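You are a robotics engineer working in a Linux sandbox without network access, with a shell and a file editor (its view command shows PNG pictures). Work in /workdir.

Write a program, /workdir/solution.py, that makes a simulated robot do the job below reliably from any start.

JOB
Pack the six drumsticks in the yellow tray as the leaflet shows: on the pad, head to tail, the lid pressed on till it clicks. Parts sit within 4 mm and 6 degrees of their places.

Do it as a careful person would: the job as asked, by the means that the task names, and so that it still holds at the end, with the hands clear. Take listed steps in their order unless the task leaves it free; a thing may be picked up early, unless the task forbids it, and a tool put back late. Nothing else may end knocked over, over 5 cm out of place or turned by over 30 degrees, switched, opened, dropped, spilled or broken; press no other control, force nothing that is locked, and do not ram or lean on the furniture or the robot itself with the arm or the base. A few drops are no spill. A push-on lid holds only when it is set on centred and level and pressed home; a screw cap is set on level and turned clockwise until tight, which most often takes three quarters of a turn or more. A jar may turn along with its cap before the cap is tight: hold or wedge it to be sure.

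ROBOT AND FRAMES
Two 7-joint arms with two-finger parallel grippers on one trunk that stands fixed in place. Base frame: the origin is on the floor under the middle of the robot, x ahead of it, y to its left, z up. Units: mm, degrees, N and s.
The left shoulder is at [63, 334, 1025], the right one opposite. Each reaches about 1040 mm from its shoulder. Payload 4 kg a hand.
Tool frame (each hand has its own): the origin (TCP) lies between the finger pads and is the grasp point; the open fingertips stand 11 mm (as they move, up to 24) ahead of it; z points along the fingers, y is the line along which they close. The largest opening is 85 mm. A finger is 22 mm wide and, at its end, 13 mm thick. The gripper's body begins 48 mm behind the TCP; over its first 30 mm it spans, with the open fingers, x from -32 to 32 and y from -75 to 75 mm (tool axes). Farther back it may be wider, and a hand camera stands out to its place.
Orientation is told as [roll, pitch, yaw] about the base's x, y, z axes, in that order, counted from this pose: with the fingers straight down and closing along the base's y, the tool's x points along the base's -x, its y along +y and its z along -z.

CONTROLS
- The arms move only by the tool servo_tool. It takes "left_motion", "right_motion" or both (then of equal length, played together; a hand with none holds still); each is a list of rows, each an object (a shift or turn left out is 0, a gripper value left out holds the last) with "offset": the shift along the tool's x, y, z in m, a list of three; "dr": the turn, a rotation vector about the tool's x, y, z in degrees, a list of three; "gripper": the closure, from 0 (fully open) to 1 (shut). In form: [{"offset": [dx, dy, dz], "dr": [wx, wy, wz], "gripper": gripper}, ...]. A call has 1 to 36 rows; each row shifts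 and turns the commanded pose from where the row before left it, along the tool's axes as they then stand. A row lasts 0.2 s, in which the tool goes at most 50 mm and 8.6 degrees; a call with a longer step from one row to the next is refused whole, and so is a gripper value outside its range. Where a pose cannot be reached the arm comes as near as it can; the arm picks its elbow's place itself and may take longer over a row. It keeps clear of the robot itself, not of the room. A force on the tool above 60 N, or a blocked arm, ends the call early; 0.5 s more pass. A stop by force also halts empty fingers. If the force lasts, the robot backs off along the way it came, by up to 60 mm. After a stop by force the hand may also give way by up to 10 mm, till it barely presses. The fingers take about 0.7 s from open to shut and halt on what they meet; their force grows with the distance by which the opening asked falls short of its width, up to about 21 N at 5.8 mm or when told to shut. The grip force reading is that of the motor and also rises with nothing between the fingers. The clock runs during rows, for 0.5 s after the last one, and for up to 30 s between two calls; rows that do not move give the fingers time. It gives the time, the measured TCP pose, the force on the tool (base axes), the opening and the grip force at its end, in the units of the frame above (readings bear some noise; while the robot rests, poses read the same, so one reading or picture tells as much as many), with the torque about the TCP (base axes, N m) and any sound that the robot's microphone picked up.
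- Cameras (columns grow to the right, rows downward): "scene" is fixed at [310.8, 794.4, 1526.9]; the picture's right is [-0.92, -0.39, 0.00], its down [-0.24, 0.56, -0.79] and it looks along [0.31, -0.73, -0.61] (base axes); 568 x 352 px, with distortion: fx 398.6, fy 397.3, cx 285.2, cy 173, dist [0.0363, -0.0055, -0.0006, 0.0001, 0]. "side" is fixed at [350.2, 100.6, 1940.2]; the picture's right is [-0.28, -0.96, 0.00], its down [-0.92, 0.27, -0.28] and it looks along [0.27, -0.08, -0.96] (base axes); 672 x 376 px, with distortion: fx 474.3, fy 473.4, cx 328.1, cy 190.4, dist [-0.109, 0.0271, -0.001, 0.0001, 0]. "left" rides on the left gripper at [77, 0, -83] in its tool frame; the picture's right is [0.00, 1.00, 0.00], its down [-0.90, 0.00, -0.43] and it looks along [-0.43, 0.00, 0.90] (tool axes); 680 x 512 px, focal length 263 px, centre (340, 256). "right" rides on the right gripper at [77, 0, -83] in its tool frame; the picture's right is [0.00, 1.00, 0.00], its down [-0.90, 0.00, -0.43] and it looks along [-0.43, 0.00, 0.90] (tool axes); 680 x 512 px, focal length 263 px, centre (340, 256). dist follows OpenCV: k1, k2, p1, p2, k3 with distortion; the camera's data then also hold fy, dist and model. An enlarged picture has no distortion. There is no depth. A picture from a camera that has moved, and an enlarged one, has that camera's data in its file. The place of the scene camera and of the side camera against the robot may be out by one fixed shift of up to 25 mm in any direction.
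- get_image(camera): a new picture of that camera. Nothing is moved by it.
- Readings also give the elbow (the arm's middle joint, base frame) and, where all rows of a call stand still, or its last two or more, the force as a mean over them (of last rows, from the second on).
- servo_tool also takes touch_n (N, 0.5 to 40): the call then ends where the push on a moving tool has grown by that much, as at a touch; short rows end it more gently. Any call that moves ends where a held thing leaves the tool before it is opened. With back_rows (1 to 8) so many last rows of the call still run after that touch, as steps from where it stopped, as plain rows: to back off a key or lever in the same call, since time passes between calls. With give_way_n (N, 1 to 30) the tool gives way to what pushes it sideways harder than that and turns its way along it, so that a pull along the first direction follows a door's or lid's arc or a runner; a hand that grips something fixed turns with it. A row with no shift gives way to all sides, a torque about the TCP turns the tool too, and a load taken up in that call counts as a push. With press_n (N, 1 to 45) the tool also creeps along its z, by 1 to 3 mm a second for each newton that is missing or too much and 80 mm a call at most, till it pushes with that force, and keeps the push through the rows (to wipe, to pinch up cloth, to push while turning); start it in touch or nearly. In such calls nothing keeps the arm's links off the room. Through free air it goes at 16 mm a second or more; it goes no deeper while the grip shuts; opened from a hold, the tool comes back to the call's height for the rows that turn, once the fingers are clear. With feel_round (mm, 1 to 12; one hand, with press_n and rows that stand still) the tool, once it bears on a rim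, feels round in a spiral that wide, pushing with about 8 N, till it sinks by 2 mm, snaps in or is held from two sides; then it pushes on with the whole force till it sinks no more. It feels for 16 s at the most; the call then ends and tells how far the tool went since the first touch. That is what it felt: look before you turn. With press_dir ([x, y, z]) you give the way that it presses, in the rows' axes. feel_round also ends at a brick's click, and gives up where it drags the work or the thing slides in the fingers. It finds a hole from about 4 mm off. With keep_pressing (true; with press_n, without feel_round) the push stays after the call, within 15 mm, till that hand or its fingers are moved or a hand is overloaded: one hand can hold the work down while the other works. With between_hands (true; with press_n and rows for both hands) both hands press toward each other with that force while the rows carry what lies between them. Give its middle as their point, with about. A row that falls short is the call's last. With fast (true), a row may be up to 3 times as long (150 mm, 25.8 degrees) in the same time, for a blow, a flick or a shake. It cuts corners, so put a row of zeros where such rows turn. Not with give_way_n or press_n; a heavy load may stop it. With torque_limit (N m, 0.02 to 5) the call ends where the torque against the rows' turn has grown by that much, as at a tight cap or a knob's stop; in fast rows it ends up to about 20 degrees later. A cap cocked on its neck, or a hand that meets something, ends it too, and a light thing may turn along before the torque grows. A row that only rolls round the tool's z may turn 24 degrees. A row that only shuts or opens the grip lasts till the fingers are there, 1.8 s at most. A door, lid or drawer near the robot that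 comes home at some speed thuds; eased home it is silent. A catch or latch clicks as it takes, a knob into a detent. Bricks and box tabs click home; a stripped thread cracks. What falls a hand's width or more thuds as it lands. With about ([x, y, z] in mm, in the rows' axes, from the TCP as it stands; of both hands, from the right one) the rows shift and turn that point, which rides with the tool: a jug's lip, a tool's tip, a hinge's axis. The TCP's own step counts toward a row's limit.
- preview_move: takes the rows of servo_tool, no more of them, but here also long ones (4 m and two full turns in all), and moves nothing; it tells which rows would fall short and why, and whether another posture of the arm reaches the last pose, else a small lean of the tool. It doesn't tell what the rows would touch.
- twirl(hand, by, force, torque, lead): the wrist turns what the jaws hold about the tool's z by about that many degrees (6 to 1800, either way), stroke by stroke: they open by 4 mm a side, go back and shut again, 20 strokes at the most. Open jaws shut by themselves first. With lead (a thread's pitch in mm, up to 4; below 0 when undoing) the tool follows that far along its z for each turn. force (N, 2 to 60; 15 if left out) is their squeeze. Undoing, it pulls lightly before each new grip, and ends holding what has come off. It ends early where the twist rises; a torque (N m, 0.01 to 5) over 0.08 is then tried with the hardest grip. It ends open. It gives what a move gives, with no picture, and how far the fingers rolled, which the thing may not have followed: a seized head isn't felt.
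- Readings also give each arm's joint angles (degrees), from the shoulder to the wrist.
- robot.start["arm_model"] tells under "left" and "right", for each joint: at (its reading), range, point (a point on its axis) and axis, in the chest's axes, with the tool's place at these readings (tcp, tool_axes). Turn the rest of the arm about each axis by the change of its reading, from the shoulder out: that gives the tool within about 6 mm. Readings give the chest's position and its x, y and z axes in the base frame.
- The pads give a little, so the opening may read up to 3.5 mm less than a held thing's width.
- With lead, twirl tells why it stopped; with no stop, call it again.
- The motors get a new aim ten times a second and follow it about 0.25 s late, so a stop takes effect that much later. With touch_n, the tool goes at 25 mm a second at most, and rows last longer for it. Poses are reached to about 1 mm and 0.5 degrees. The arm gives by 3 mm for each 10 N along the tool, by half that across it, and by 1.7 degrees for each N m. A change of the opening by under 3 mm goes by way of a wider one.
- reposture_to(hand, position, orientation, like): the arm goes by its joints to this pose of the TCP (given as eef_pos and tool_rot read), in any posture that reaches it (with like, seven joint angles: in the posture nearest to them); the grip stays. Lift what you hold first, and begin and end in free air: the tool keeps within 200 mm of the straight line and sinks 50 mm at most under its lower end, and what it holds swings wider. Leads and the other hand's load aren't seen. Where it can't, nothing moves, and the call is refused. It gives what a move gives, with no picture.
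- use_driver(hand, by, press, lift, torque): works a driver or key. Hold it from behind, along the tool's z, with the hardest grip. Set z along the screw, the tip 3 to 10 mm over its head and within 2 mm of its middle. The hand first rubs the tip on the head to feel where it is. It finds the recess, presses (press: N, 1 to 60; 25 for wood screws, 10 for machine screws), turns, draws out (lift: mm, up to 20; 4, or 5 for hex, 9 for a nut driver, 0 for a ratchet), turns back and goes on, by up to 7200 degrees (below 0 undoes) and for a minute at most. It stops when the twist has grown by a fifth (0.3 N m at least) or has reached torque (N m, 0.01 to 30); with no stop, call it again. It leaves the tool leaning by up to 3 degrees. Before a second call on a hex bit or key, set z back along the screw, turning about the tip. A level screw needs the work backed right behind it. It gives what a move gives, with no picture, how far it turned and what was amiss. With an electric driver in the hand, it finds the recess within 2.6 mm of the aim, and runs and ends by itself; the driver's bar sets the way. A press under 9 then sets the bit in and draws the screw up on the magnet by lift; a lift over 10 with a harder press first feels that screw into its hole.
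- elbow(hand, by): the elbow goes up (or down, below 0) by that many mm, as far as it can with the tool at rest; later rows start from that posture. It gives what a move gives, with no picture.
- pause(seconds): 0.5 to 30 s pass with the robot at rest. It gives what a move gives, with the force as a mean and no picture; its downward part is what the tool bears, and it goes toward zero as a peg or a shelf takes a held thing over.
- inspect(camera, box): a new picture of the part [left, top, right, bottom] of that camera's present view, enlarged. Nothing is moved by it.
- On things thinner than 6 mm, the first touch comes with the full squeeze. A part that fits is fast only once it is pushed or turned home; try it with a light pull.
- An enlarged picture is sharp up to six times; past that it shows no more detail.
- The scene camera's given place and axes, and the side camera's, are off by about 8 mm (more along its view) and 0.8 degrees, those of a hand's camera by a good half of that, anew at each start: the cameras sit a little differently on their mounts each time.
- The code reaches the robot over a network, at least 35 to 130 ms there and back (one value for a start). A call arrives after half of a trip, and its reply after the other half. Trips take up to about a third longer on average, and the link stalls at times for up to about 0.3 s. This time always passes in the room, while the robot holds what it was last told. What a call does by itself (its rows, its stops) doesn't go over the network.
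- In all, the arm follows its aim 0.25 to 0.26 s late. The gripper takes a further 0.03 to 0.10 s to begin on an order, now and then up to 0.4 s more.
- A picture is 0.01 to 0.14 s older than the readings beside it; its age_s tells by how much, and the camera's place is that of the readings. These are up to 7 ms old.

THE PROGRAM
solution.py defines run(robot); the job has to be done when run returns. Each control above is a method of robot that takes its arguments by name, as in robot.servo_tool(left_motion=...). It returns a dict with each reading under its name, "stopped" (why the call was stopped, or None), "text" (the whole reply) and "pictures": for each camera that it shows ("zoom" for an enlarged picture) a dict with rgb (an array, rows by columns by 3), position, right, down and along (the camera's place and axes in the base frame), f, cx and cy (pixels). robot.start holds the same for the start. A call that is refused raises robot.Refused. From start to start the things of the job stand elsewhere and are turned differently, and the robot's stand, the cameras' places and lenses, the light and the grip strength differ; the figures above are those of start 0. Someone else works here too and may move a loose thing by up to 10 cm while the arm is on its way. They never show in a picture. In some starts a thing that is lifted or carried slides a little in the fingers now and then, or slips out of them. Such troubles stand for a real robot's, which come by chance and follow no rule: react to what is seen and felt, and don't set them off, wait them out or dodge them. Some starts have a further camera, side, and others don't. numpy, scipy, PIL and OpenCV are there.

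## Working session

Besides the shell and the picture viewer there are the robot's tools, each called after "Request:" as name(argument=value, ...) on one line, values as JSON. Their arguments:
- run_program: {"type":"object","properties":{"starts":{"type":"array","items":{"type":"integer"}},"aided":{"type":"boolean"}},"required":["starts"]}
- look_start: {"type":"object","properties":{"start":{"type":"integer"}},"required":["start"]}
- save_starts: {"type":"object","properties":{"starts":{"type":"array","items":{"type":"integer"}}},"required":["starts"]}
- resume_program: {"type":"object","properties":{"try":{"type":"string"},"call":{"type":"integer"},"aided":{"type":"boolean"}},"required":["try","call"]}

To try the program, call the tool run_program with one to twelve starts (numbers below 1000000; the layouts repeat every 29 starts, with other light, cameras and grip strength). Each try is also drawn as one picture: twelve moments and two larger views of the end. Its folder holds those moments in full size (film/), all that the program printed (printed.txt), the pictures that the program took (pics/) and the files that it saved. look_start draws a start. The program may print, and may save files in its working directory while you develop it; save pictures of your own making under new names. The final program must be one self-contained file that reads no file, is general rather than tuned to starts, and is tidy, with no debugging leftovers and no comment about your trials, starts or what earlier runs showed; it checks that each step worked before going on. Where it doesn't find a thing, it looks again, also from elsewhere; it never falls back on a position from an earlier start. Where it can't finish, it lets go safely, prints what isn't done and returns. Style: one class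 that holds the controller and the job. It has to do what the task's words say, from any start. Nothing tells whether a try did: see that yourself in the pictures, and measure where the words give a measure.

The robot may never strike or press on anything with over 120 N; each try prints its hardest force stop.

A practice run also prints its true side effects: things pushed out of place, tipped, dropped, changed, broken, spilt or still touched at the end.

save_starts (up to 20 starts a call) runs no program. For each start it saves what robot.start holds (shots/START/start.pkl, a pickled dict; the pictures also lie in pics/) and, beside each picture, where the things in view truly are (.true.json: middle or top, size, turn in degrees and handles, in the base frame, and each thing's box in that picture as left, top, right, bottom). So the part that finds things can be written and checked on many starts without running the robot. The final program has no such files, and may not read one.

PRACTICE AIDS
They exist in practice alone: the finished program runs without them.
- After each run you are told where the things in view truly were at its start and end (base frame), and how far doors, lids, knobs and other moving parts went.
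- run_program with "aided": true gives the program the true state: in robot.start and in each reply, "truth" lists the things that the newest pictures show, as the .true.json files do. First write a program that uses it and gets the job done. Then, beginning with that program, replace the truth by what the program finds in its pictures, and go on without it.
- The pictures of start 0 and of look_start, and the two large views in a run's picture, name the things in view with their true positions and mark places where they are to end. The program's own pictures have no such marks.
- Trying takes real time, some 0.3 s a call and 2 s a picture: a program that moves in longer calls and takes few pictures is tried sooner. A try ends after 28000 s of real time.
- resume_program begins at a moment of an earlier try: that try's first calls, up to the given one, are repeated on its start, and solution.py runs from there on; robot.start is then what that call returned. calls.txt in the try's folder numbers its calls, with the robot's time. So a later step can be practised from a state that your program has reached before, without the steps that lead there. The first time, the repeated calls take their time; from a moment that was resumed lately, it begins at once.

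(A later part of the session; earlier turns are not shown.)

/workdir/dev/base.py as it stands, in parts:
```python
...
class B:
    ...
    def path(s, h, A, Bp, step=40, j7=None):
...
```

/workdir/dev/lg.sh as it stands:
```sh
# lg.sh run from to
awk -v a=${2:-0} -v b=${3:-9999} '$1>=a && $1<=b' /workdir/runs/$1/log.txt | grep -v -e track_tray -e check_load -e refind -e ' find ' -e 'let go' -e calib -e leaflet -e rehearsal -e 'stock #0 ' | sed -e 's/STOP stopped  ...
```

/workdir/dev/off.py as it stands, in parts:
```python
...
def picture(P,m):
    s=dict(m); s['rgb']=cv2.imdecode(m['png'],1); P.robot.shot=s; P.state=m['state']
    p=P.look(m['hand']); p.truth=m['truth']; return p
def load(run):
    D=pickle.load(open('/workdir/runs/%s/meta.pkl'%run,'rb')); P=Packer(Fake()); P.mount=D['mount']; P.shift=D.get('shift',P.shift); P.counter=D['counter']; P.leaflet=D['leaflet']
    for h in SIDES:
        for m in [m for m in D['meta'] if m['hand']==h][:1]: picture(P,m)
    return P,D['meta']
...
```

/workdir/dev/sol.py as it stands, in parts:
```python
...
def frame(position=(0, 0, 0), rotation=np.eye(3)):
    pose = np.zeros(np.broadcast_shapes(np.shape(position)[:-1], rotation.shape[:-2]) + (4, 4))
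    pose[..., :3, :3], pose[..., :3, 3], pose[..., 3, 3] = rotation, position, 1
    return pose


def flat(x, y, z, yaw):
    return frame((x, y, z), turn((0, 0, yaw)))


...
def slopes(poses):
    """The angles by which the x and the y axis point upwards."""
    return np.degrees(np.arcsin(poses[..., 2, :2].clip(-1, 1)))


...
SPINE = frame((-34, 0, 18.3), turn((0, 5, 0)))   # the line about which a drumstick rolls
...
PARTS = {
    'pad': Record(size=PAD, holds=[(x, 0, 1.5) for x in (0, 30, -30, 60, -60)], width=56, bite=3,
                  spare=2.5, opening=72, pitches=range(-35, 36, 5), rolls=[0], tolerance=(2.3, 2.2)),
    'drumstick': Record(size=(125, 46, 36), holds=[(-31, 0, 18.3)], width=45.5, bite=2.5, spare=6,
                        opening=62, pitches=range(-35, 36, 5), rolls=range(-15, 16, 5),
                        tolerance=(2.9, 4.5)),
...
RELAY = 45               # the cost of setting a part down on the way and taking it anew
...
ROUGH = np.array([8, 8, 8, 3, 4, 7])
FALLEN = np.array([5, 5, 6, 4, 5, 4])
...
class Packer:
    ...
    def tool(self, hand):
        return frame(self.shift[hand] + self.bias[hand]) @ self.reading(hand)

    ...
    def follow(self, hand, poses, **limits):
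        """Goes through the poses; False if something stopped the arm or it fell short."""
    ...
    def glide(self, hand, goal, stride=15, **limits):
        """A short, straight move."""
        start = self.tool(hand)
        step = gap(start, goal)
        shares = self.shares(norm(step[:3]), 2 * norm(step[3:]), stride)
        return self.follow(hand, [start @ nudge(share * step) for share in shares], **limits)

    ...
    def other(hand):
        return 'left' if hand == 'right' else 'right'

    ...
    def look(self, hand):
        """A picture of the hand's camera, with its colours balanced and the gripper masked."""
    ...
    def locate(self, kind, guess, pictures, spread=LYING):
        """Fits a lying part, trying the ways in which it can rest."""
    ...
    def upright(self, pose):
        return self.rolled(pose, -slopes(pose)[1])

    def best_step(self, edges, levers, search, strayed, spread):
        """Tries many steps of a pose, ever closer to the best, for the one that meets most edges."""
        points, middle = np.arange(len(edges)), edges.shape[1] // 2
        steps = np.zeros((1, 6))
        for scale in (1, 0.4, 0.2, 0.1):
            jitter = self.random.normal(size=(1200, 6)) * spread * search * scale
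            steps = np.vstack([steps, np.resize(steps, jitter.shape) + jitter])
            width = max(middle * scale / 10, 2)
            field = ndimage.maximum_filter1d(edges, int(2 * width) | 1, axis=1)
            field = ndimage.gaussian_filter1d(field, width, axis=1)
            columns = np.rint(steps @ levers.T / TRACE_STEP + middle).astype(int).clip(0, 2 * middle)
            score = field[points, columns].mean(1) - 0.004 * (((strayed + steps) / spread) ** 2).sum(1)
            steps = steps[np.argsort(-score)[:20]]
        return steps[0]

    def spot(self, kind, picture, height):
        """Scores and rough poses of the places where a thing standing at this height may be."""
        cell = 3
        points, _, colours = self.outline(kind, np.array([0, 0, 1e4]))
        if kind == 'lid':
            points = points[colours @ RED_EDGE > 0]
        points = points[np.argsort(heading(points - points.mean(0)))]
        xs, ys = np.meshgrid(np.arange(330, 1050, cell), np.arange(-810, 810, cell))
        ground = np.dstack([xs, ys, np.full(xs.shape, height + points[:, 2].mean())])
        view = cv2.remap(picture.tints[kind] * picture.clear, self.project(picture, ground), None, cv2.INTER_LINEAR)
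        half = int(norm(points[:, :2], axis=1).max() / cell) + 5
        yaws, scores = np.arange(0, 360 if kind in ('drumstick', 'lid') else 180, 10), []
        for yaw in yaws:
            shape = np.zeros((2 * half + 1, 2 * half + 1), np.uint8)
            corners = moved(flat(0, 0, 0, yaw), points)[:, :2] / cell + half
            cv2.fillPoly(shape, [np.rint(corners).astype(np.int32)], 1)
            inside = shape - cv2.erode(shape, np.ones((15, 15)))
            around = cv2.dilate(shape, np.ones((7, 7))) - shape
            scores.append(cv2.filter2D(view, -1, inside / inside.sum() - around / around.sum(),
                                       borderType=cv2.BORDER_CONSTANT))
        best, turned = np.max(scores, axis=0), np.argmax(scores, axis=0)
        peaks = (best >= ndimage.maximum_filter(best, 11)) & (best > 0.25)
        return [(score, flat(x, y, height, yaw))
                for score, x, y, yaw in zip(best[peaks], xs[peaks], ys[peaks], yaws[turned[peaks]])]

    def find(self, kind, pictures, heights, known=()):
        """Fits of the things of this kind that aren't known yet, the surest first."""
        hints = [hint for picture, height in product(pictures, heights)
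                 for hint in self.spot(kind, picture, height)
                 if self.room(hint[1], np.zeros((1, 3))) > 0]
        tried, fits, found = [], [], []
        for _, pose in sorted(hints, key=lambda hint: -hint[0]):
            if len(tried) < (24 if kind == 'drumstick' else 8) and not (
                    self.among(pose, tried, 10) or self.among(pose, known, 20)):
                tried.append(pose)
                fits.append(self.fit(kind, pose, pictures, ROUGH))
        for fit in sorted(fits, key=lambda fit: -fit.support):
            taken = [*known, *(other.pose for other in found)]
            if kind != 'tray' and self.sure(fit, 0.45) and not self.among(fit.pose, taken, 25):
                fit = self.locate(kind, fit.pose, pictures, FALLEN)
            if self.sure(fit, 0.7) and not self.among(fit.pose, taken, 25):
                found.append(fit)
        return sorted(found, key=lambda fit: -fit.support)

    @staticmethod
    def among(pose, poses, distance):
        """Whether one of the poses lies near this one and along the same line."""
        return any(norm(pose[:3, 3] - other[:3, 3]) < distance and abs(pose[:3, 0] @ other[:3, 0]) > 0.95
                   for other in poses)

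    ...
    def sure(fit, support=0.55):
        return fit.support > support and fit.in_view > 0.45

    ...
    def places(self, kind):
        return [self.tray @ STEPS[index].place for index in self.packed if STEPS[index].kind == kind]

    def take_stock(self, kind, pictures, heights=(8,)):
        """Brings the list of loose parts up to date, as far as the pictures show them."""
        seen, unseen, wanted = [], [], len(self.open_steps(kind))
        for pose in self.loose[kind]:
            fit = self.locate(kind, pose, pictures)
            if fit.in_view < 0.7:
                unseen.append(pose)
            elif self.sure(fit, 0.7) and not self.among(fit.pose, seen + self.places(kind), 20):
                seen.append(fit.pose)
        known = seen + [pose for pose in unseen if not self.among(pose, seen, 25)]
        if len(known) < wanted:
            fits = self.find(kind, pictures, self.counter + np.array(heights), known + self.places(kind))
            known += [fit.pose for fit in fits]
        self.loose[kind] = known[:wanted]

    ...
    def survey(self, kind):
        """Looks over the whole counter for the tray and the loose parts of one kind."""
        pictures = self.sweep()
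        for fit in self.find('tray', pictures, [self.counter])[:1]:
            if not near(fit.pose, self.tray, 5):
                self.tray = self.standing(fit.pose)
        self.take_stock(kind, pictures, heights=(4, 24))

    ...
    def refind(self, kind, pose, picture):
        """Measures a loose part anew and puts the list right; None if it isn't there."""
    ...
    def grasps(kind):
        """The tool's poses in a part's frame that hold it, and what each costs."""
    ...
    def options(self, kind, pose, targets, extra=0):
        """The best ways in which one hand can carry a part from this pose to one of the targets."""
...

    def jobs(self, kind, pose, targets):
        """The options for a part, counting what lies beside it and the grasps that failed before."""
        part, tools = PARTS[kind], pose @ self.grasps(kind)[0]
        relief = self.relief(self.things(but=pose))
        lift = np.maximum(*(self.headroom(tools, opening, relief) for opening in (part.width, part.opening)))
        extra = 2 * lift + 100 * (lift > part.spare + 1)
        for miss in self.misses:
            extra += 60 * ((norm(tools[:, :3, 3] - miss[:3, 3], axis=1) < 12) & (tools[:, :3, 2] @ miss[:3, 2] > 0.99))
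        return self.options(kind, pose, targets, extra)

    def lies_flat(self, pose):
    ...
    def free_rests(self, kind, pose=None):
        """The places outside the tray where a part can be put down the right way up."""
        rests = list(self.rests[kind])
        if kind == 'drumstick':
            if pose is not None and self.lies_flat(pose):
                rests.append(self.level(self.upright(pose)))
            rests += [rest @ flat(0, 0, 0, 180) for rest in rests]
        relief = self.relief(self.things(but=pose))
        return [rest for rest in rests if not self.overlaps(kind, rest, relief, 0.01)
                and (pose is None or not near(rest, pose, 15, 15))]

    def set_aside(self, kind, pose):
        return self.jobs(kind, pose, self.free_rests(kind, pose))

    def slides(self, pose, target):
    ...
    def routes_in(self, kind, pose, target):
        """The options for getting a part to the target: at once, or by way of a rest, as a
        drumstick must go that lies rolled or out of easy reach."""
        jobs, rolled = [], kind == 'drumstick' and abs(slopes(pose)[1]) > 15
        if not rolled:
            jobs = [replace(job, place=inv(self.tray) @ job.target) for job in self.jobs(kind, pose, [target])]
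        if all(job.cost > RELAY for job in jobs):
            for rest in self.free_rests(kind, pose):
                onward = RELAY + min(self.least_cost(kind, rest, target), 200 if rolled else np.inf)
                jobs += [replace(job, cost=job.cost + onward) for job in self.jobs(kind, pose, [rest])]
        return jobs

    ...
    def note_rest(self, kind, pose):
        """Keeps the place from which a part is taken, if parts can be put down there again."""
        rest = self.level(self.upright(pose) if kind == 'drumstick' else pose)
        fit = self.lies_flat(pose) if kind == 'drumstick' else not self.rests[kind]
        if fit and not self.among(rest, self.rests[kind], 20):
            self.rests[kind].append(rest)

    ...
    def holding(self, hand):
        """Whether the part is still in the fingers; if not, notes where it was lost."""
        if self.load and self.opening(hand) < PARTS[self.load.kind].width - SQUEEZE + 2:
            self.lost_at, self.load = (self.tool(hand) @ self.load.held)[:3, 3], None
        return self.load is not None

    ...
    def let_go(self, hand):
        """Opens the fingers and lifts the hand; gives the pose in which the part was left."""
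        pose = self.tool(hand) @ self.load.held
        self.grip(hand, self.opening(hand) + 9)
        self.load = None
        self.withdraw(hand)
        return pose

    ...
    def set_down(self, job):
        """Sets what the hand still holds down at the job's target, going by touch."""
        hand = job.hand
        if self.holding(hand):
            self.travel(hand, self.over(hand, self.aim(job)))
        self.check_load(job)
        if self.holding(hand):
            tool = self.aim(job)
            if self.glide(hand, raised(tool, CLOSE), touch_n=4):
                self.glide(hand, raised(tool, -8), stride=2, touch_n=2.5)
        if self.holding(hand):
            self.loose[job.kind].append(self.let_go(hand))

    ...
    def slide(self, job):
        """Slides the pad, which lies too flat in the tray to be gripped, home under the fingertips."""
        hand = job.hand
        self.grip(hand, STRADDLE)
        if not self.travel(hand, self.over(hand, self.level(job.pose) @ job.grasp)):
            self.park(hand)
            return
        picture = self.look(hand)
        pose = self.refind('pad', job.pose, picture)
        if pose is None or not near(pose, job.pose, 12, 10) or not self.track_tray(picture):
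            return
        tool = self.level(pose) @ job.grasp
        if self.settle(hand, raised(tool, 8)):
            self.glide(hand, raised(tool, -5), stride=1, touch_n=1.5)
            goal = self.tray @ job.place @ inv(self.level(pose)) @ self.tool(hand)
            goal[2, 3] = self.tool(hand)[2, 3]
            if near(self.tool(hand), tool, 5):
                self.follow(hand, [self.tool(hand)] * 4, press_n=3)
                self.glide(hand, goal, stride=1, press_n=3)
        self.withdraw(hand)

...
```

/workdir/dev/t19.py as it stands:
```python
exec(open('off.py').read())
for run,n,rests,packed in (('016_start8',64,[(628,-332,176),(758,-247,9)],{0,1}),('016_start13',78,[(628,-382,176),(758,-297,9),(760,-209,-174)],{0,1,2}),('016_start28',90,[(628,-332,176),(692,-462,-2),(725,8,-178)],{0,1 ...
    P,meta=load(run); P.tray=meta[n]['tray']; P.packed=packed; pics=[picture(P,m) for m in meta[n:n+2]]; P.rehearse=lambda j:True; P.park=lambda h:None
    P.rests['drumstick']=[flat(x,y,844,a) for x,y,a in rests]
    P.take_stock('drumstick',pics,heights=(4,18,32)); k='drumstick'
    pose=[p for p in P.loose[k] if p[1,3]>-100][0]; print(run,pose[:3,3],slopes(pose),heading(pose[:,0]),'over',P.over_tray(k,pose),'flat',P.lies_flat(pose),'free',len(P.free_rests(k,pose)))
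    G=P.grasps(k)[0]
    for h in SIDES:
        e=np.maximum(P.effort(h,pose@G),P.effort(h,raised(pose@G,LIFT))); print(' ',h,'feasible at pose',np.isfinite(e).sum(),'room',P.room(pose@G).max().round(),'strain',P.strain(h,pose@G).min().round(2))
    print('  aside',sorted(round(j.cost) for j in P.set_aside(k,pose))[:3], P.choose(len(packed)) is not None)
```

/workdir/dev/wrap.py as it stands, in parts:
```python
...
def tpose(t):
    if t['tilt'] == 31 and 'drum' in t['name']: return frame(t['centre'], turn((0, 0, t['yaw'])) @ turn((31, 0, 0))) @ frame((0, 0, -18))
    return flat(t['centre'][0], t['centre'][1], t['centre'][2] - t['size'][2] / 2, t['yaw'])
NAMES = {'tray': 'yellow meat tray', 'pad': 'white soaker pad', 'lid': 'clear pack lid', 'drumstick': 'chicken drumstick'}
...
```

View /workdir/view/a.png

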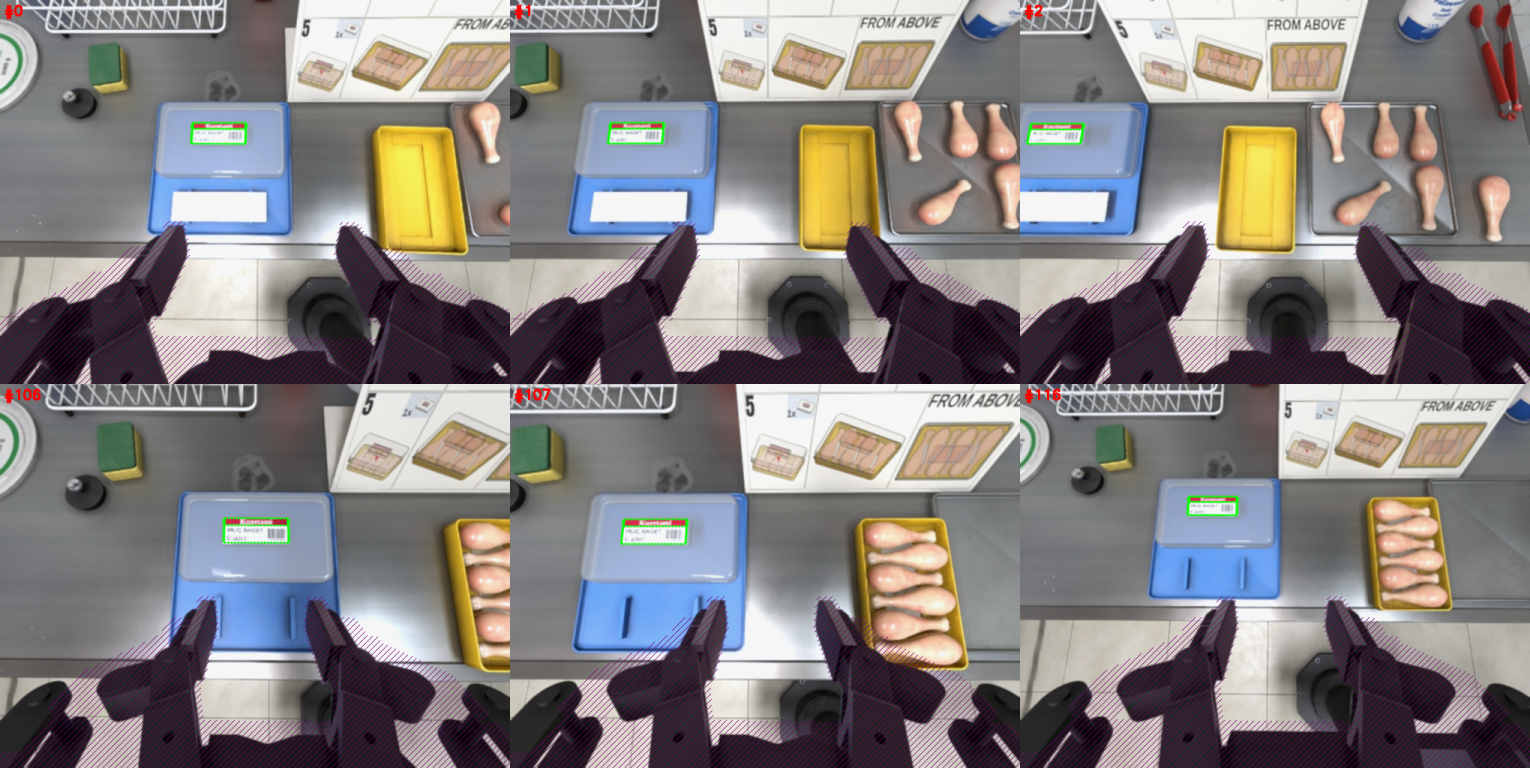

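```bash
cd /workdir/dev && python - <<'E'
s=open('sol.py').read()
def rep(a,b,n=1):
    global s
    assert s.count(a)==n,(s.count(a),a)
    s=s.replace(a,b)
rep("(best > 0.25)","(best > 0.15)")
rep('''        tried, fits, found = [], [], []
        for _, pose in sorted(hints, key=lambda hint: -hint[0]):
            if len(tried) < (24 if kind == 'drumstick' else 8) and not (
                    self.among(pose, tried, 10) or self.among(pose, known, 20)):
                tried.append(pose)
                fits.append(self.fit(kind, pose, pictures, ROUGH))
        for fit in sorted(fits, key=lambda fit: -fit.support):
            taken = [*known, *(other.pose for other in found)]
            if kind != 'tray' and self.sure(fit, 0.45) and not self.among(fit.pose, taken, 25):
                fit = self.locate(kind, fit.pose, pictures, FALLEN)
            if self.sure(fit, 0.7) and not self.among(fit.pose, taken, 25):
                found.append(fit)
        return sorted(found, key=lambda fit: -fit.support)
''','''        tried, fits, found = [], [], []
        for _, pose in sorted(hints, key=lambda hint: -hint[0]):
            plain = [fit.pose for fit in fits if self.sure(fit, 0.88)]
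            if len(tried) == 50 or len(plain) == wanted:
                break
            if self.among(pose, tried, 10) or self.among(pose, [*known, *plain], 20):
                continue
            tried.append(pose)
            fit = self.fit(kind, pose, pictures, ROUGH)
            if kind != 'tray' and self.sure(fit, 0.45) and not self.among(fit.pose, [*known, *plain], 25):
                fit = self.locate(kind, fit.pose, pictures, FALLEN)
            if self.sure(fit, 0.7) and not self.among(fit.pose, [*known, *plain], 25):
                fits.append(fit)
        for fit in sorted(fits, key=lambda fit: -fit.support):
            if not self.among(fit.pose, [other.pose for other in found], 25):
                found.append(fit)
        return found[:wanted]
''')
rep('''    def find(self, kind, pictures, heights, known=()):
        """Fits of the things of this kind that aren't known yet, the surest first."""''','''    def find(self, kind, pictures, heights, known=(), wanted=1):
        """Fits of up to so many things of this kind that aren't known yet, the surest first."""''')
rep("for fit in self.find('tray', pictures, [self.counter])[:1]:","for fit in self.find('tray', pictures, [self.counter]):")
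rep('''            fits = self.find(kind, pictures, self.counter + np.array(heights), known + self.places(kind))
''','''            fits = self.find(kind, pictures, self.counter + np.array(heights),
                             known + self.places(kind), wanted - len(known))
''')
rep('''    def best_step(self''','''    def laid_flat(self, pose):
        """A drumstick's pose if it lay level and upright with its head where it is."""
        level = self.level(self.upright(pose))
        return frame((pose @ SPINE - level @ SPINE)[:3, 3]) @ level

    def best_step(self''')
rep('''    def jobs(self, kind, pose, targets):
        """The options for a part, counting what lies beside it and the grasps that failed before."""
        part, tools = PARTS[kind], pose @ self.grasps(kind)[0]
''','''    def jobs(self, kind, pose, targets, as_it_lies=False):
        """The options for a part, counting what lies beside it and the grasps that failed before.
        A drumstick may be carried as it lies, gripped as if it lay flat."""
        shape = self.laid_flat(pose) if as_it_lies else pose
        part, tools, tilt = PARTS[kind], shape @ self.grasps(kind)[0], inv(shape) @ pose
''')
rep('''        return self.options(kind, pose, targets, extra)
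''','''        return [replace(job, pose=pose, grasp=inv(tilt) @ job.grasp, target=job.target @ tilt)
                for job in self.options(kind, shape, targets, extra)]
''')
rep('''rests.append(self.level(self.upright(pose)))''','''rests.append(self.laid_flat(pose))''')
rep('''        rest = self.level(self.upright(pose) if kind == 'drumstick' else pose)
''','''        rest = self.laid_flat(pose) if kind == 'drumstick' else self.level(pose)
''')
rep('''    def set_aside(self, kind, pose):
        return self.jobs(kind, pose, self.free_rests(kind, pose))
''','''    def set_aside(self, kind, pose, rests=None):
        """The options for putting a part down at a rest: righted, or else as it lies."""
        rests = rests or self.free_rests(kind, pose)
        jobs = self.jobs(kind, pose, rests)
        if kind == 'drumstick' and norm(slopes(pose)) > 8:
            jobs += [replace(job, cost=job.cost + 2 * RELAY) for job in self.jobs(kind, pose, rests, True)]
        return jobs
''')
rep("for job in self.jobs(kind, pose, [rest])]","for job in self.set_aside(kind, pose, [rest])]")
rep('''        if self.holding(hand):
            self.loose[job.kind].append(self.let_go(hand))
''','''        if self.holding(hand):
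            pose = self.let_go(hand)
            self.refind(job.kind, self.laid_flat(pose) if job.kind == 'drumstick' else pose, self.look(hand))
''')
rep('''                self.follow(hand, [self.tool(hand)] * 4, press_n=3)
                self.glide(hand, goal, stride=1, press_n=3)
''','''                self.glide(hand, goal, stride=1, press_n=1)
                self.loose['pad'] = []
''')
open('sol.py','w').write(s)
E
cat > t21.py <<'E'
import sys,glob,os
exec(open('off.py').read())
for run in sorted(os.path.basename(d) for a in sys.argv[1:] for d in glob.glob('../runs/%s_*'%a)):
    P,meta=load(run); P.tray=meta[20]['tray']; pics=[picture(P,m) for m in meta[:6]]; out=[]
    for k in PARTS:
        t=time.time(); P.take_stock(k,pics); G=[tpose(t) for p in pics for t in p.truth if t['name']==NAMES[k]]
        out.append('%s %d err %.1f %.0fs'%(k,len(P.loose[k]),max([min(norm((g-q)[:3,3]) for g in G) for q in P.loose[k]],default=-1),time.time()-t))
    print(run,*out,flush=True)
E
python t21.py 014 016; python t19.py | grep -v feasible
```

```text
014_start0 pad 1 err 1.1 2s drumstick 6 err 1.5 15s lid 1 err 1.6 7s
014_start1 pad 1 err 0.8 2s drumstick 6 err 1.4 16s lid 1 err 2.2 16s
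014_start16 pad 1 err 1.9 2s drumstick 6 err 4.1 14s lid 1 err 1.9 6s
014_start2 pad 1 err 1.1 2s drumstick 6 err 2.6 8s lid 1 err 2.0 6s
014_start23 pad 1 err 0.8 2s drumstick 6 err 1.6 10s lid 1 err 1.8 10s
014_start3 pad 1 err 1.6 3s drumstick 6 err 2.3 11s lid 1 err 1.0 8s
014_start5 pad 1 err 250.7 21s drumstick 6 err 1.8 18s lid 1 err 3.6 9s
014_start9 pad 1 err 1.1 2s drumstick 6 err 3.6 8s lid 1 err 1.7 5s
016_start10 pad 1 err 2.0 2s drumstick 6 err 2.6 14s lid 1 err 0.9 4s
016_start13 pad 1 err 1.9 2s drumstick 6 err 2.6 9s lid 1 err 2.1 6s
016_start28 pad 1 err 2.0 1s drumstick 6 err 2.8 7s lid 1 err 1.0 5s
016_start6 pad 1 err 1.3 2s drumstick 6 err 1.4 9s lid 1 err 2.1 7s
016_start7 pad 1 err 2.0 2s drumstick 6 err 2.3 8s lid 1 err 3.4 7s
016_start8 pad 1 err 1.8 2s drumstick 6 err 1.8 18s lid 1 err 2.0 6s
016_start8 [654.6  10.1 849.8] [-0.5 30.8] 86.35629167893228 over True flat True free 4
  aside [94, 96, 98] True
016_start13 [745.2 -68.6 865.7] [21.1 18.6] 123.8882606089818 over True flat False free 6
  aside [129, 129, 131] True
016_start28 [722.  170.2 859.1] [14.3 29.3] 81.4128717114717 over True flat False free 6
  aside [135, 139, 146] True
```

```bash
cd /workdir && for r in 016_start6 016_start10; do echo $r; dev/lg.sh $r 100 999 95 | grep -v -e truly -e 'TRAVEL' -e 'PLACE' -e 'pick True' -e stock -e 'STOP touch' | sed 's/review \(#[0-9]* \[[^]]*\]\).*/review \1/; s/drumstick/d/; s/the held thing left the tool.*/LEFT/' | grep -v review | paste -sd'|' | sed 's/  */ /g'; done
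```

```text
016_start6
 159 == step 1 d left at [ 577 -107 844] slopes [0 0] flip 0 lean [ 0 -0] cost 43 | 172 SEEK d [ 576 -109 905]| 173 STOP LEFT| 177 == step 1 d left at [ 574 -196 845] slopes [-0 0] flip 0 lean [ 0 -10] cost 44 | 223 == step 1 d left at [684 112 847] slopes [-0 -0] flip 0 lean [ 5 -0] cost 53 | 237 INJECTED slip d 1 of 1 [686 143 951]| 238 SEEK d [681 112 908]| 257 == step 1 d left at [685 112 847] slopes [-0 -0] flip 0 lean [ 5 -0] cost 52 | 273 INJECTED slip d 1 of 1 [685 143 951]| 275 SEEK d [681 113 908]| 295 == step 1 d left at [685 114 848] slopes [ 0 -0] flip 0 lean [ 5 -0] cost 52 | 311 INJECTED slip d 1 of 1 [686 143 951]| 312 SEEK d [681 113 908]| 330 == step 1 d left at [687 113 848] slopes [-0 -0] flip 0 lean [ 5 -0] cost 52 | 363 == step 2 d left at [630 -14 840] slopes [-0 -0] flip 0 lean [0 5] cost 33 | 379 SEEK d [630 -15 901]| 380 STOP LEFT| 396 == step 2 d left at [634 -15 839] slopes [-0 0] flip 0 lean [0 5] cost 34 | 412 INJECTED slip d 12 of 13 [619 152 943]| 413 SEEK d [611 121 906]| 433 == step 2 d left at [611 95 858] slopes [14 30] flip 0 lean [-15 -0] cost 61 ASIDE| 471 == step 2 d left at [ 575 -196 844] slopes [ 0 -0] flip 0 lean [ 0 -10] cost 38 | 513 == step 3 d right at [ 578 -283 843] slopes [-0 -0] flip 0 lean [0 5] cost 27 | 546 == step 4 d right at [ 710 -193 844] slopes [-1 0] flip 0 lean [ 0 -10] cost 21 | 588 == step 5 d right at [ 569 -102 846] slopes [ 0 31] flip 180 lean [-15 -0] cost 10| 595 pick False w 61.8 0.1| 599 == step 5 d left at [ 570 -109 844] slopes [-0 0] flip 0 lean [ 0 -0] cost 8 | 637 == step 5 d left at [572 132 847] slopes [-0 -0] flip 0 lean [ 0 -0] cost 19 | 678 == step 6 d right at [ 598 -396 841] slopes [-1 31] flip 180 lean [-15 -0] cost 10| 681 pick False w 61.8 0.1| 681 == step 6 d right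 at [ 596 -403 839] slopes [0 0] flip 180 lean [ 0 -0] cost 4 | 722 == step 7 lid left at [693 425 845] slopes [-0 1] flip 0 lean [ 0 -0] cost 5 | 722 FOOLED tray [-25.5 11.7 0 0 0 -2.3]| 755 == step 7 lid left at [692 424 843] slopes [-0 0] flip 180 lean [ 0 -0] cost 0 | 779 LOWER failed| 796 == step 7 lid left at [692 426 844] slopes [-0 0] flip 180 lean [ 0 -0] cost 0 | 822 HEARD snap
016_start10
 159 == step 1 d right at [ 707 -247 845] slopes [-0 0] flip 180 lean [ 0 -0] cost 77 | 176 INJECTED slip d 16 of 16 [553 -31 951]| 178 SEEK d [537 -4 913]| 202 == step 1 d right at [540 -0 847] slopes [-1 1] flip 0 lean [ 5 -0] cost 76 | 202 FOOLED tray [-39 40.1 0 0 0 -12.7]| 217 INJECTED slip d 3 of 4 [495 -6 951]| 218 SEEK d [485 22 908]| 236 == step 1 d right at [521 -1 850] slopes [-2 31] flip 180 lean [-15 -0] cost 150 A| 272 == step 1 d right at [ 707 -247 844] slopes [ 0 -0] flip 180 lean [ 0 -0] cost 50 | 287 SEEK d [ 707 -247 905]| 288 STOP LEFT| 290 == step 1 d right at [ 708 -334 844] slopes [0 0] flip 180 lean [ 0 -0] cost 50 | 331 == step 2 d right at [ 566 -258 845] slopes [-0 -0] flip 0 lean [ 0 -0] cost 46 | 362 == step 3 d right at [ 576 -332 843] slopes [-0 0] flip 0 lean [-5 -0] cost 45 | 394 == step 4 d right at [ 698 -247 843] slopes [-1 -0] flip 180 lean [ 0 -0] cost 30 | 420 == step 5 d right at [ 709 -158 844] slopes [-0 0] flip 0 lean [ 0 10] cost 25 | 456 == step 6 d left at [ 575 -157 844] slopes [-0 0] flip 0 lean [ 0 -5] cost 12 | 499 == step 7 lid left at [699 419 844] slopes [-0 2] flip 0 lean [ 0 -0] cost 1 | 519 INJECTED slip lid 22 of 34 [592 176 996]| 520 SEEK lid [592 175 936]| 525 == step 7 lid left at [606 176 864] slopes [-7 3] flip 180 lean [-2 -5] cost 5 ASIDE [697 | 563 == step 7 lid left at [695 419 851] slopes [-0 -0] flip 0 lean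 [ 0 -0] cost 0 | 595 HEARD snap
```

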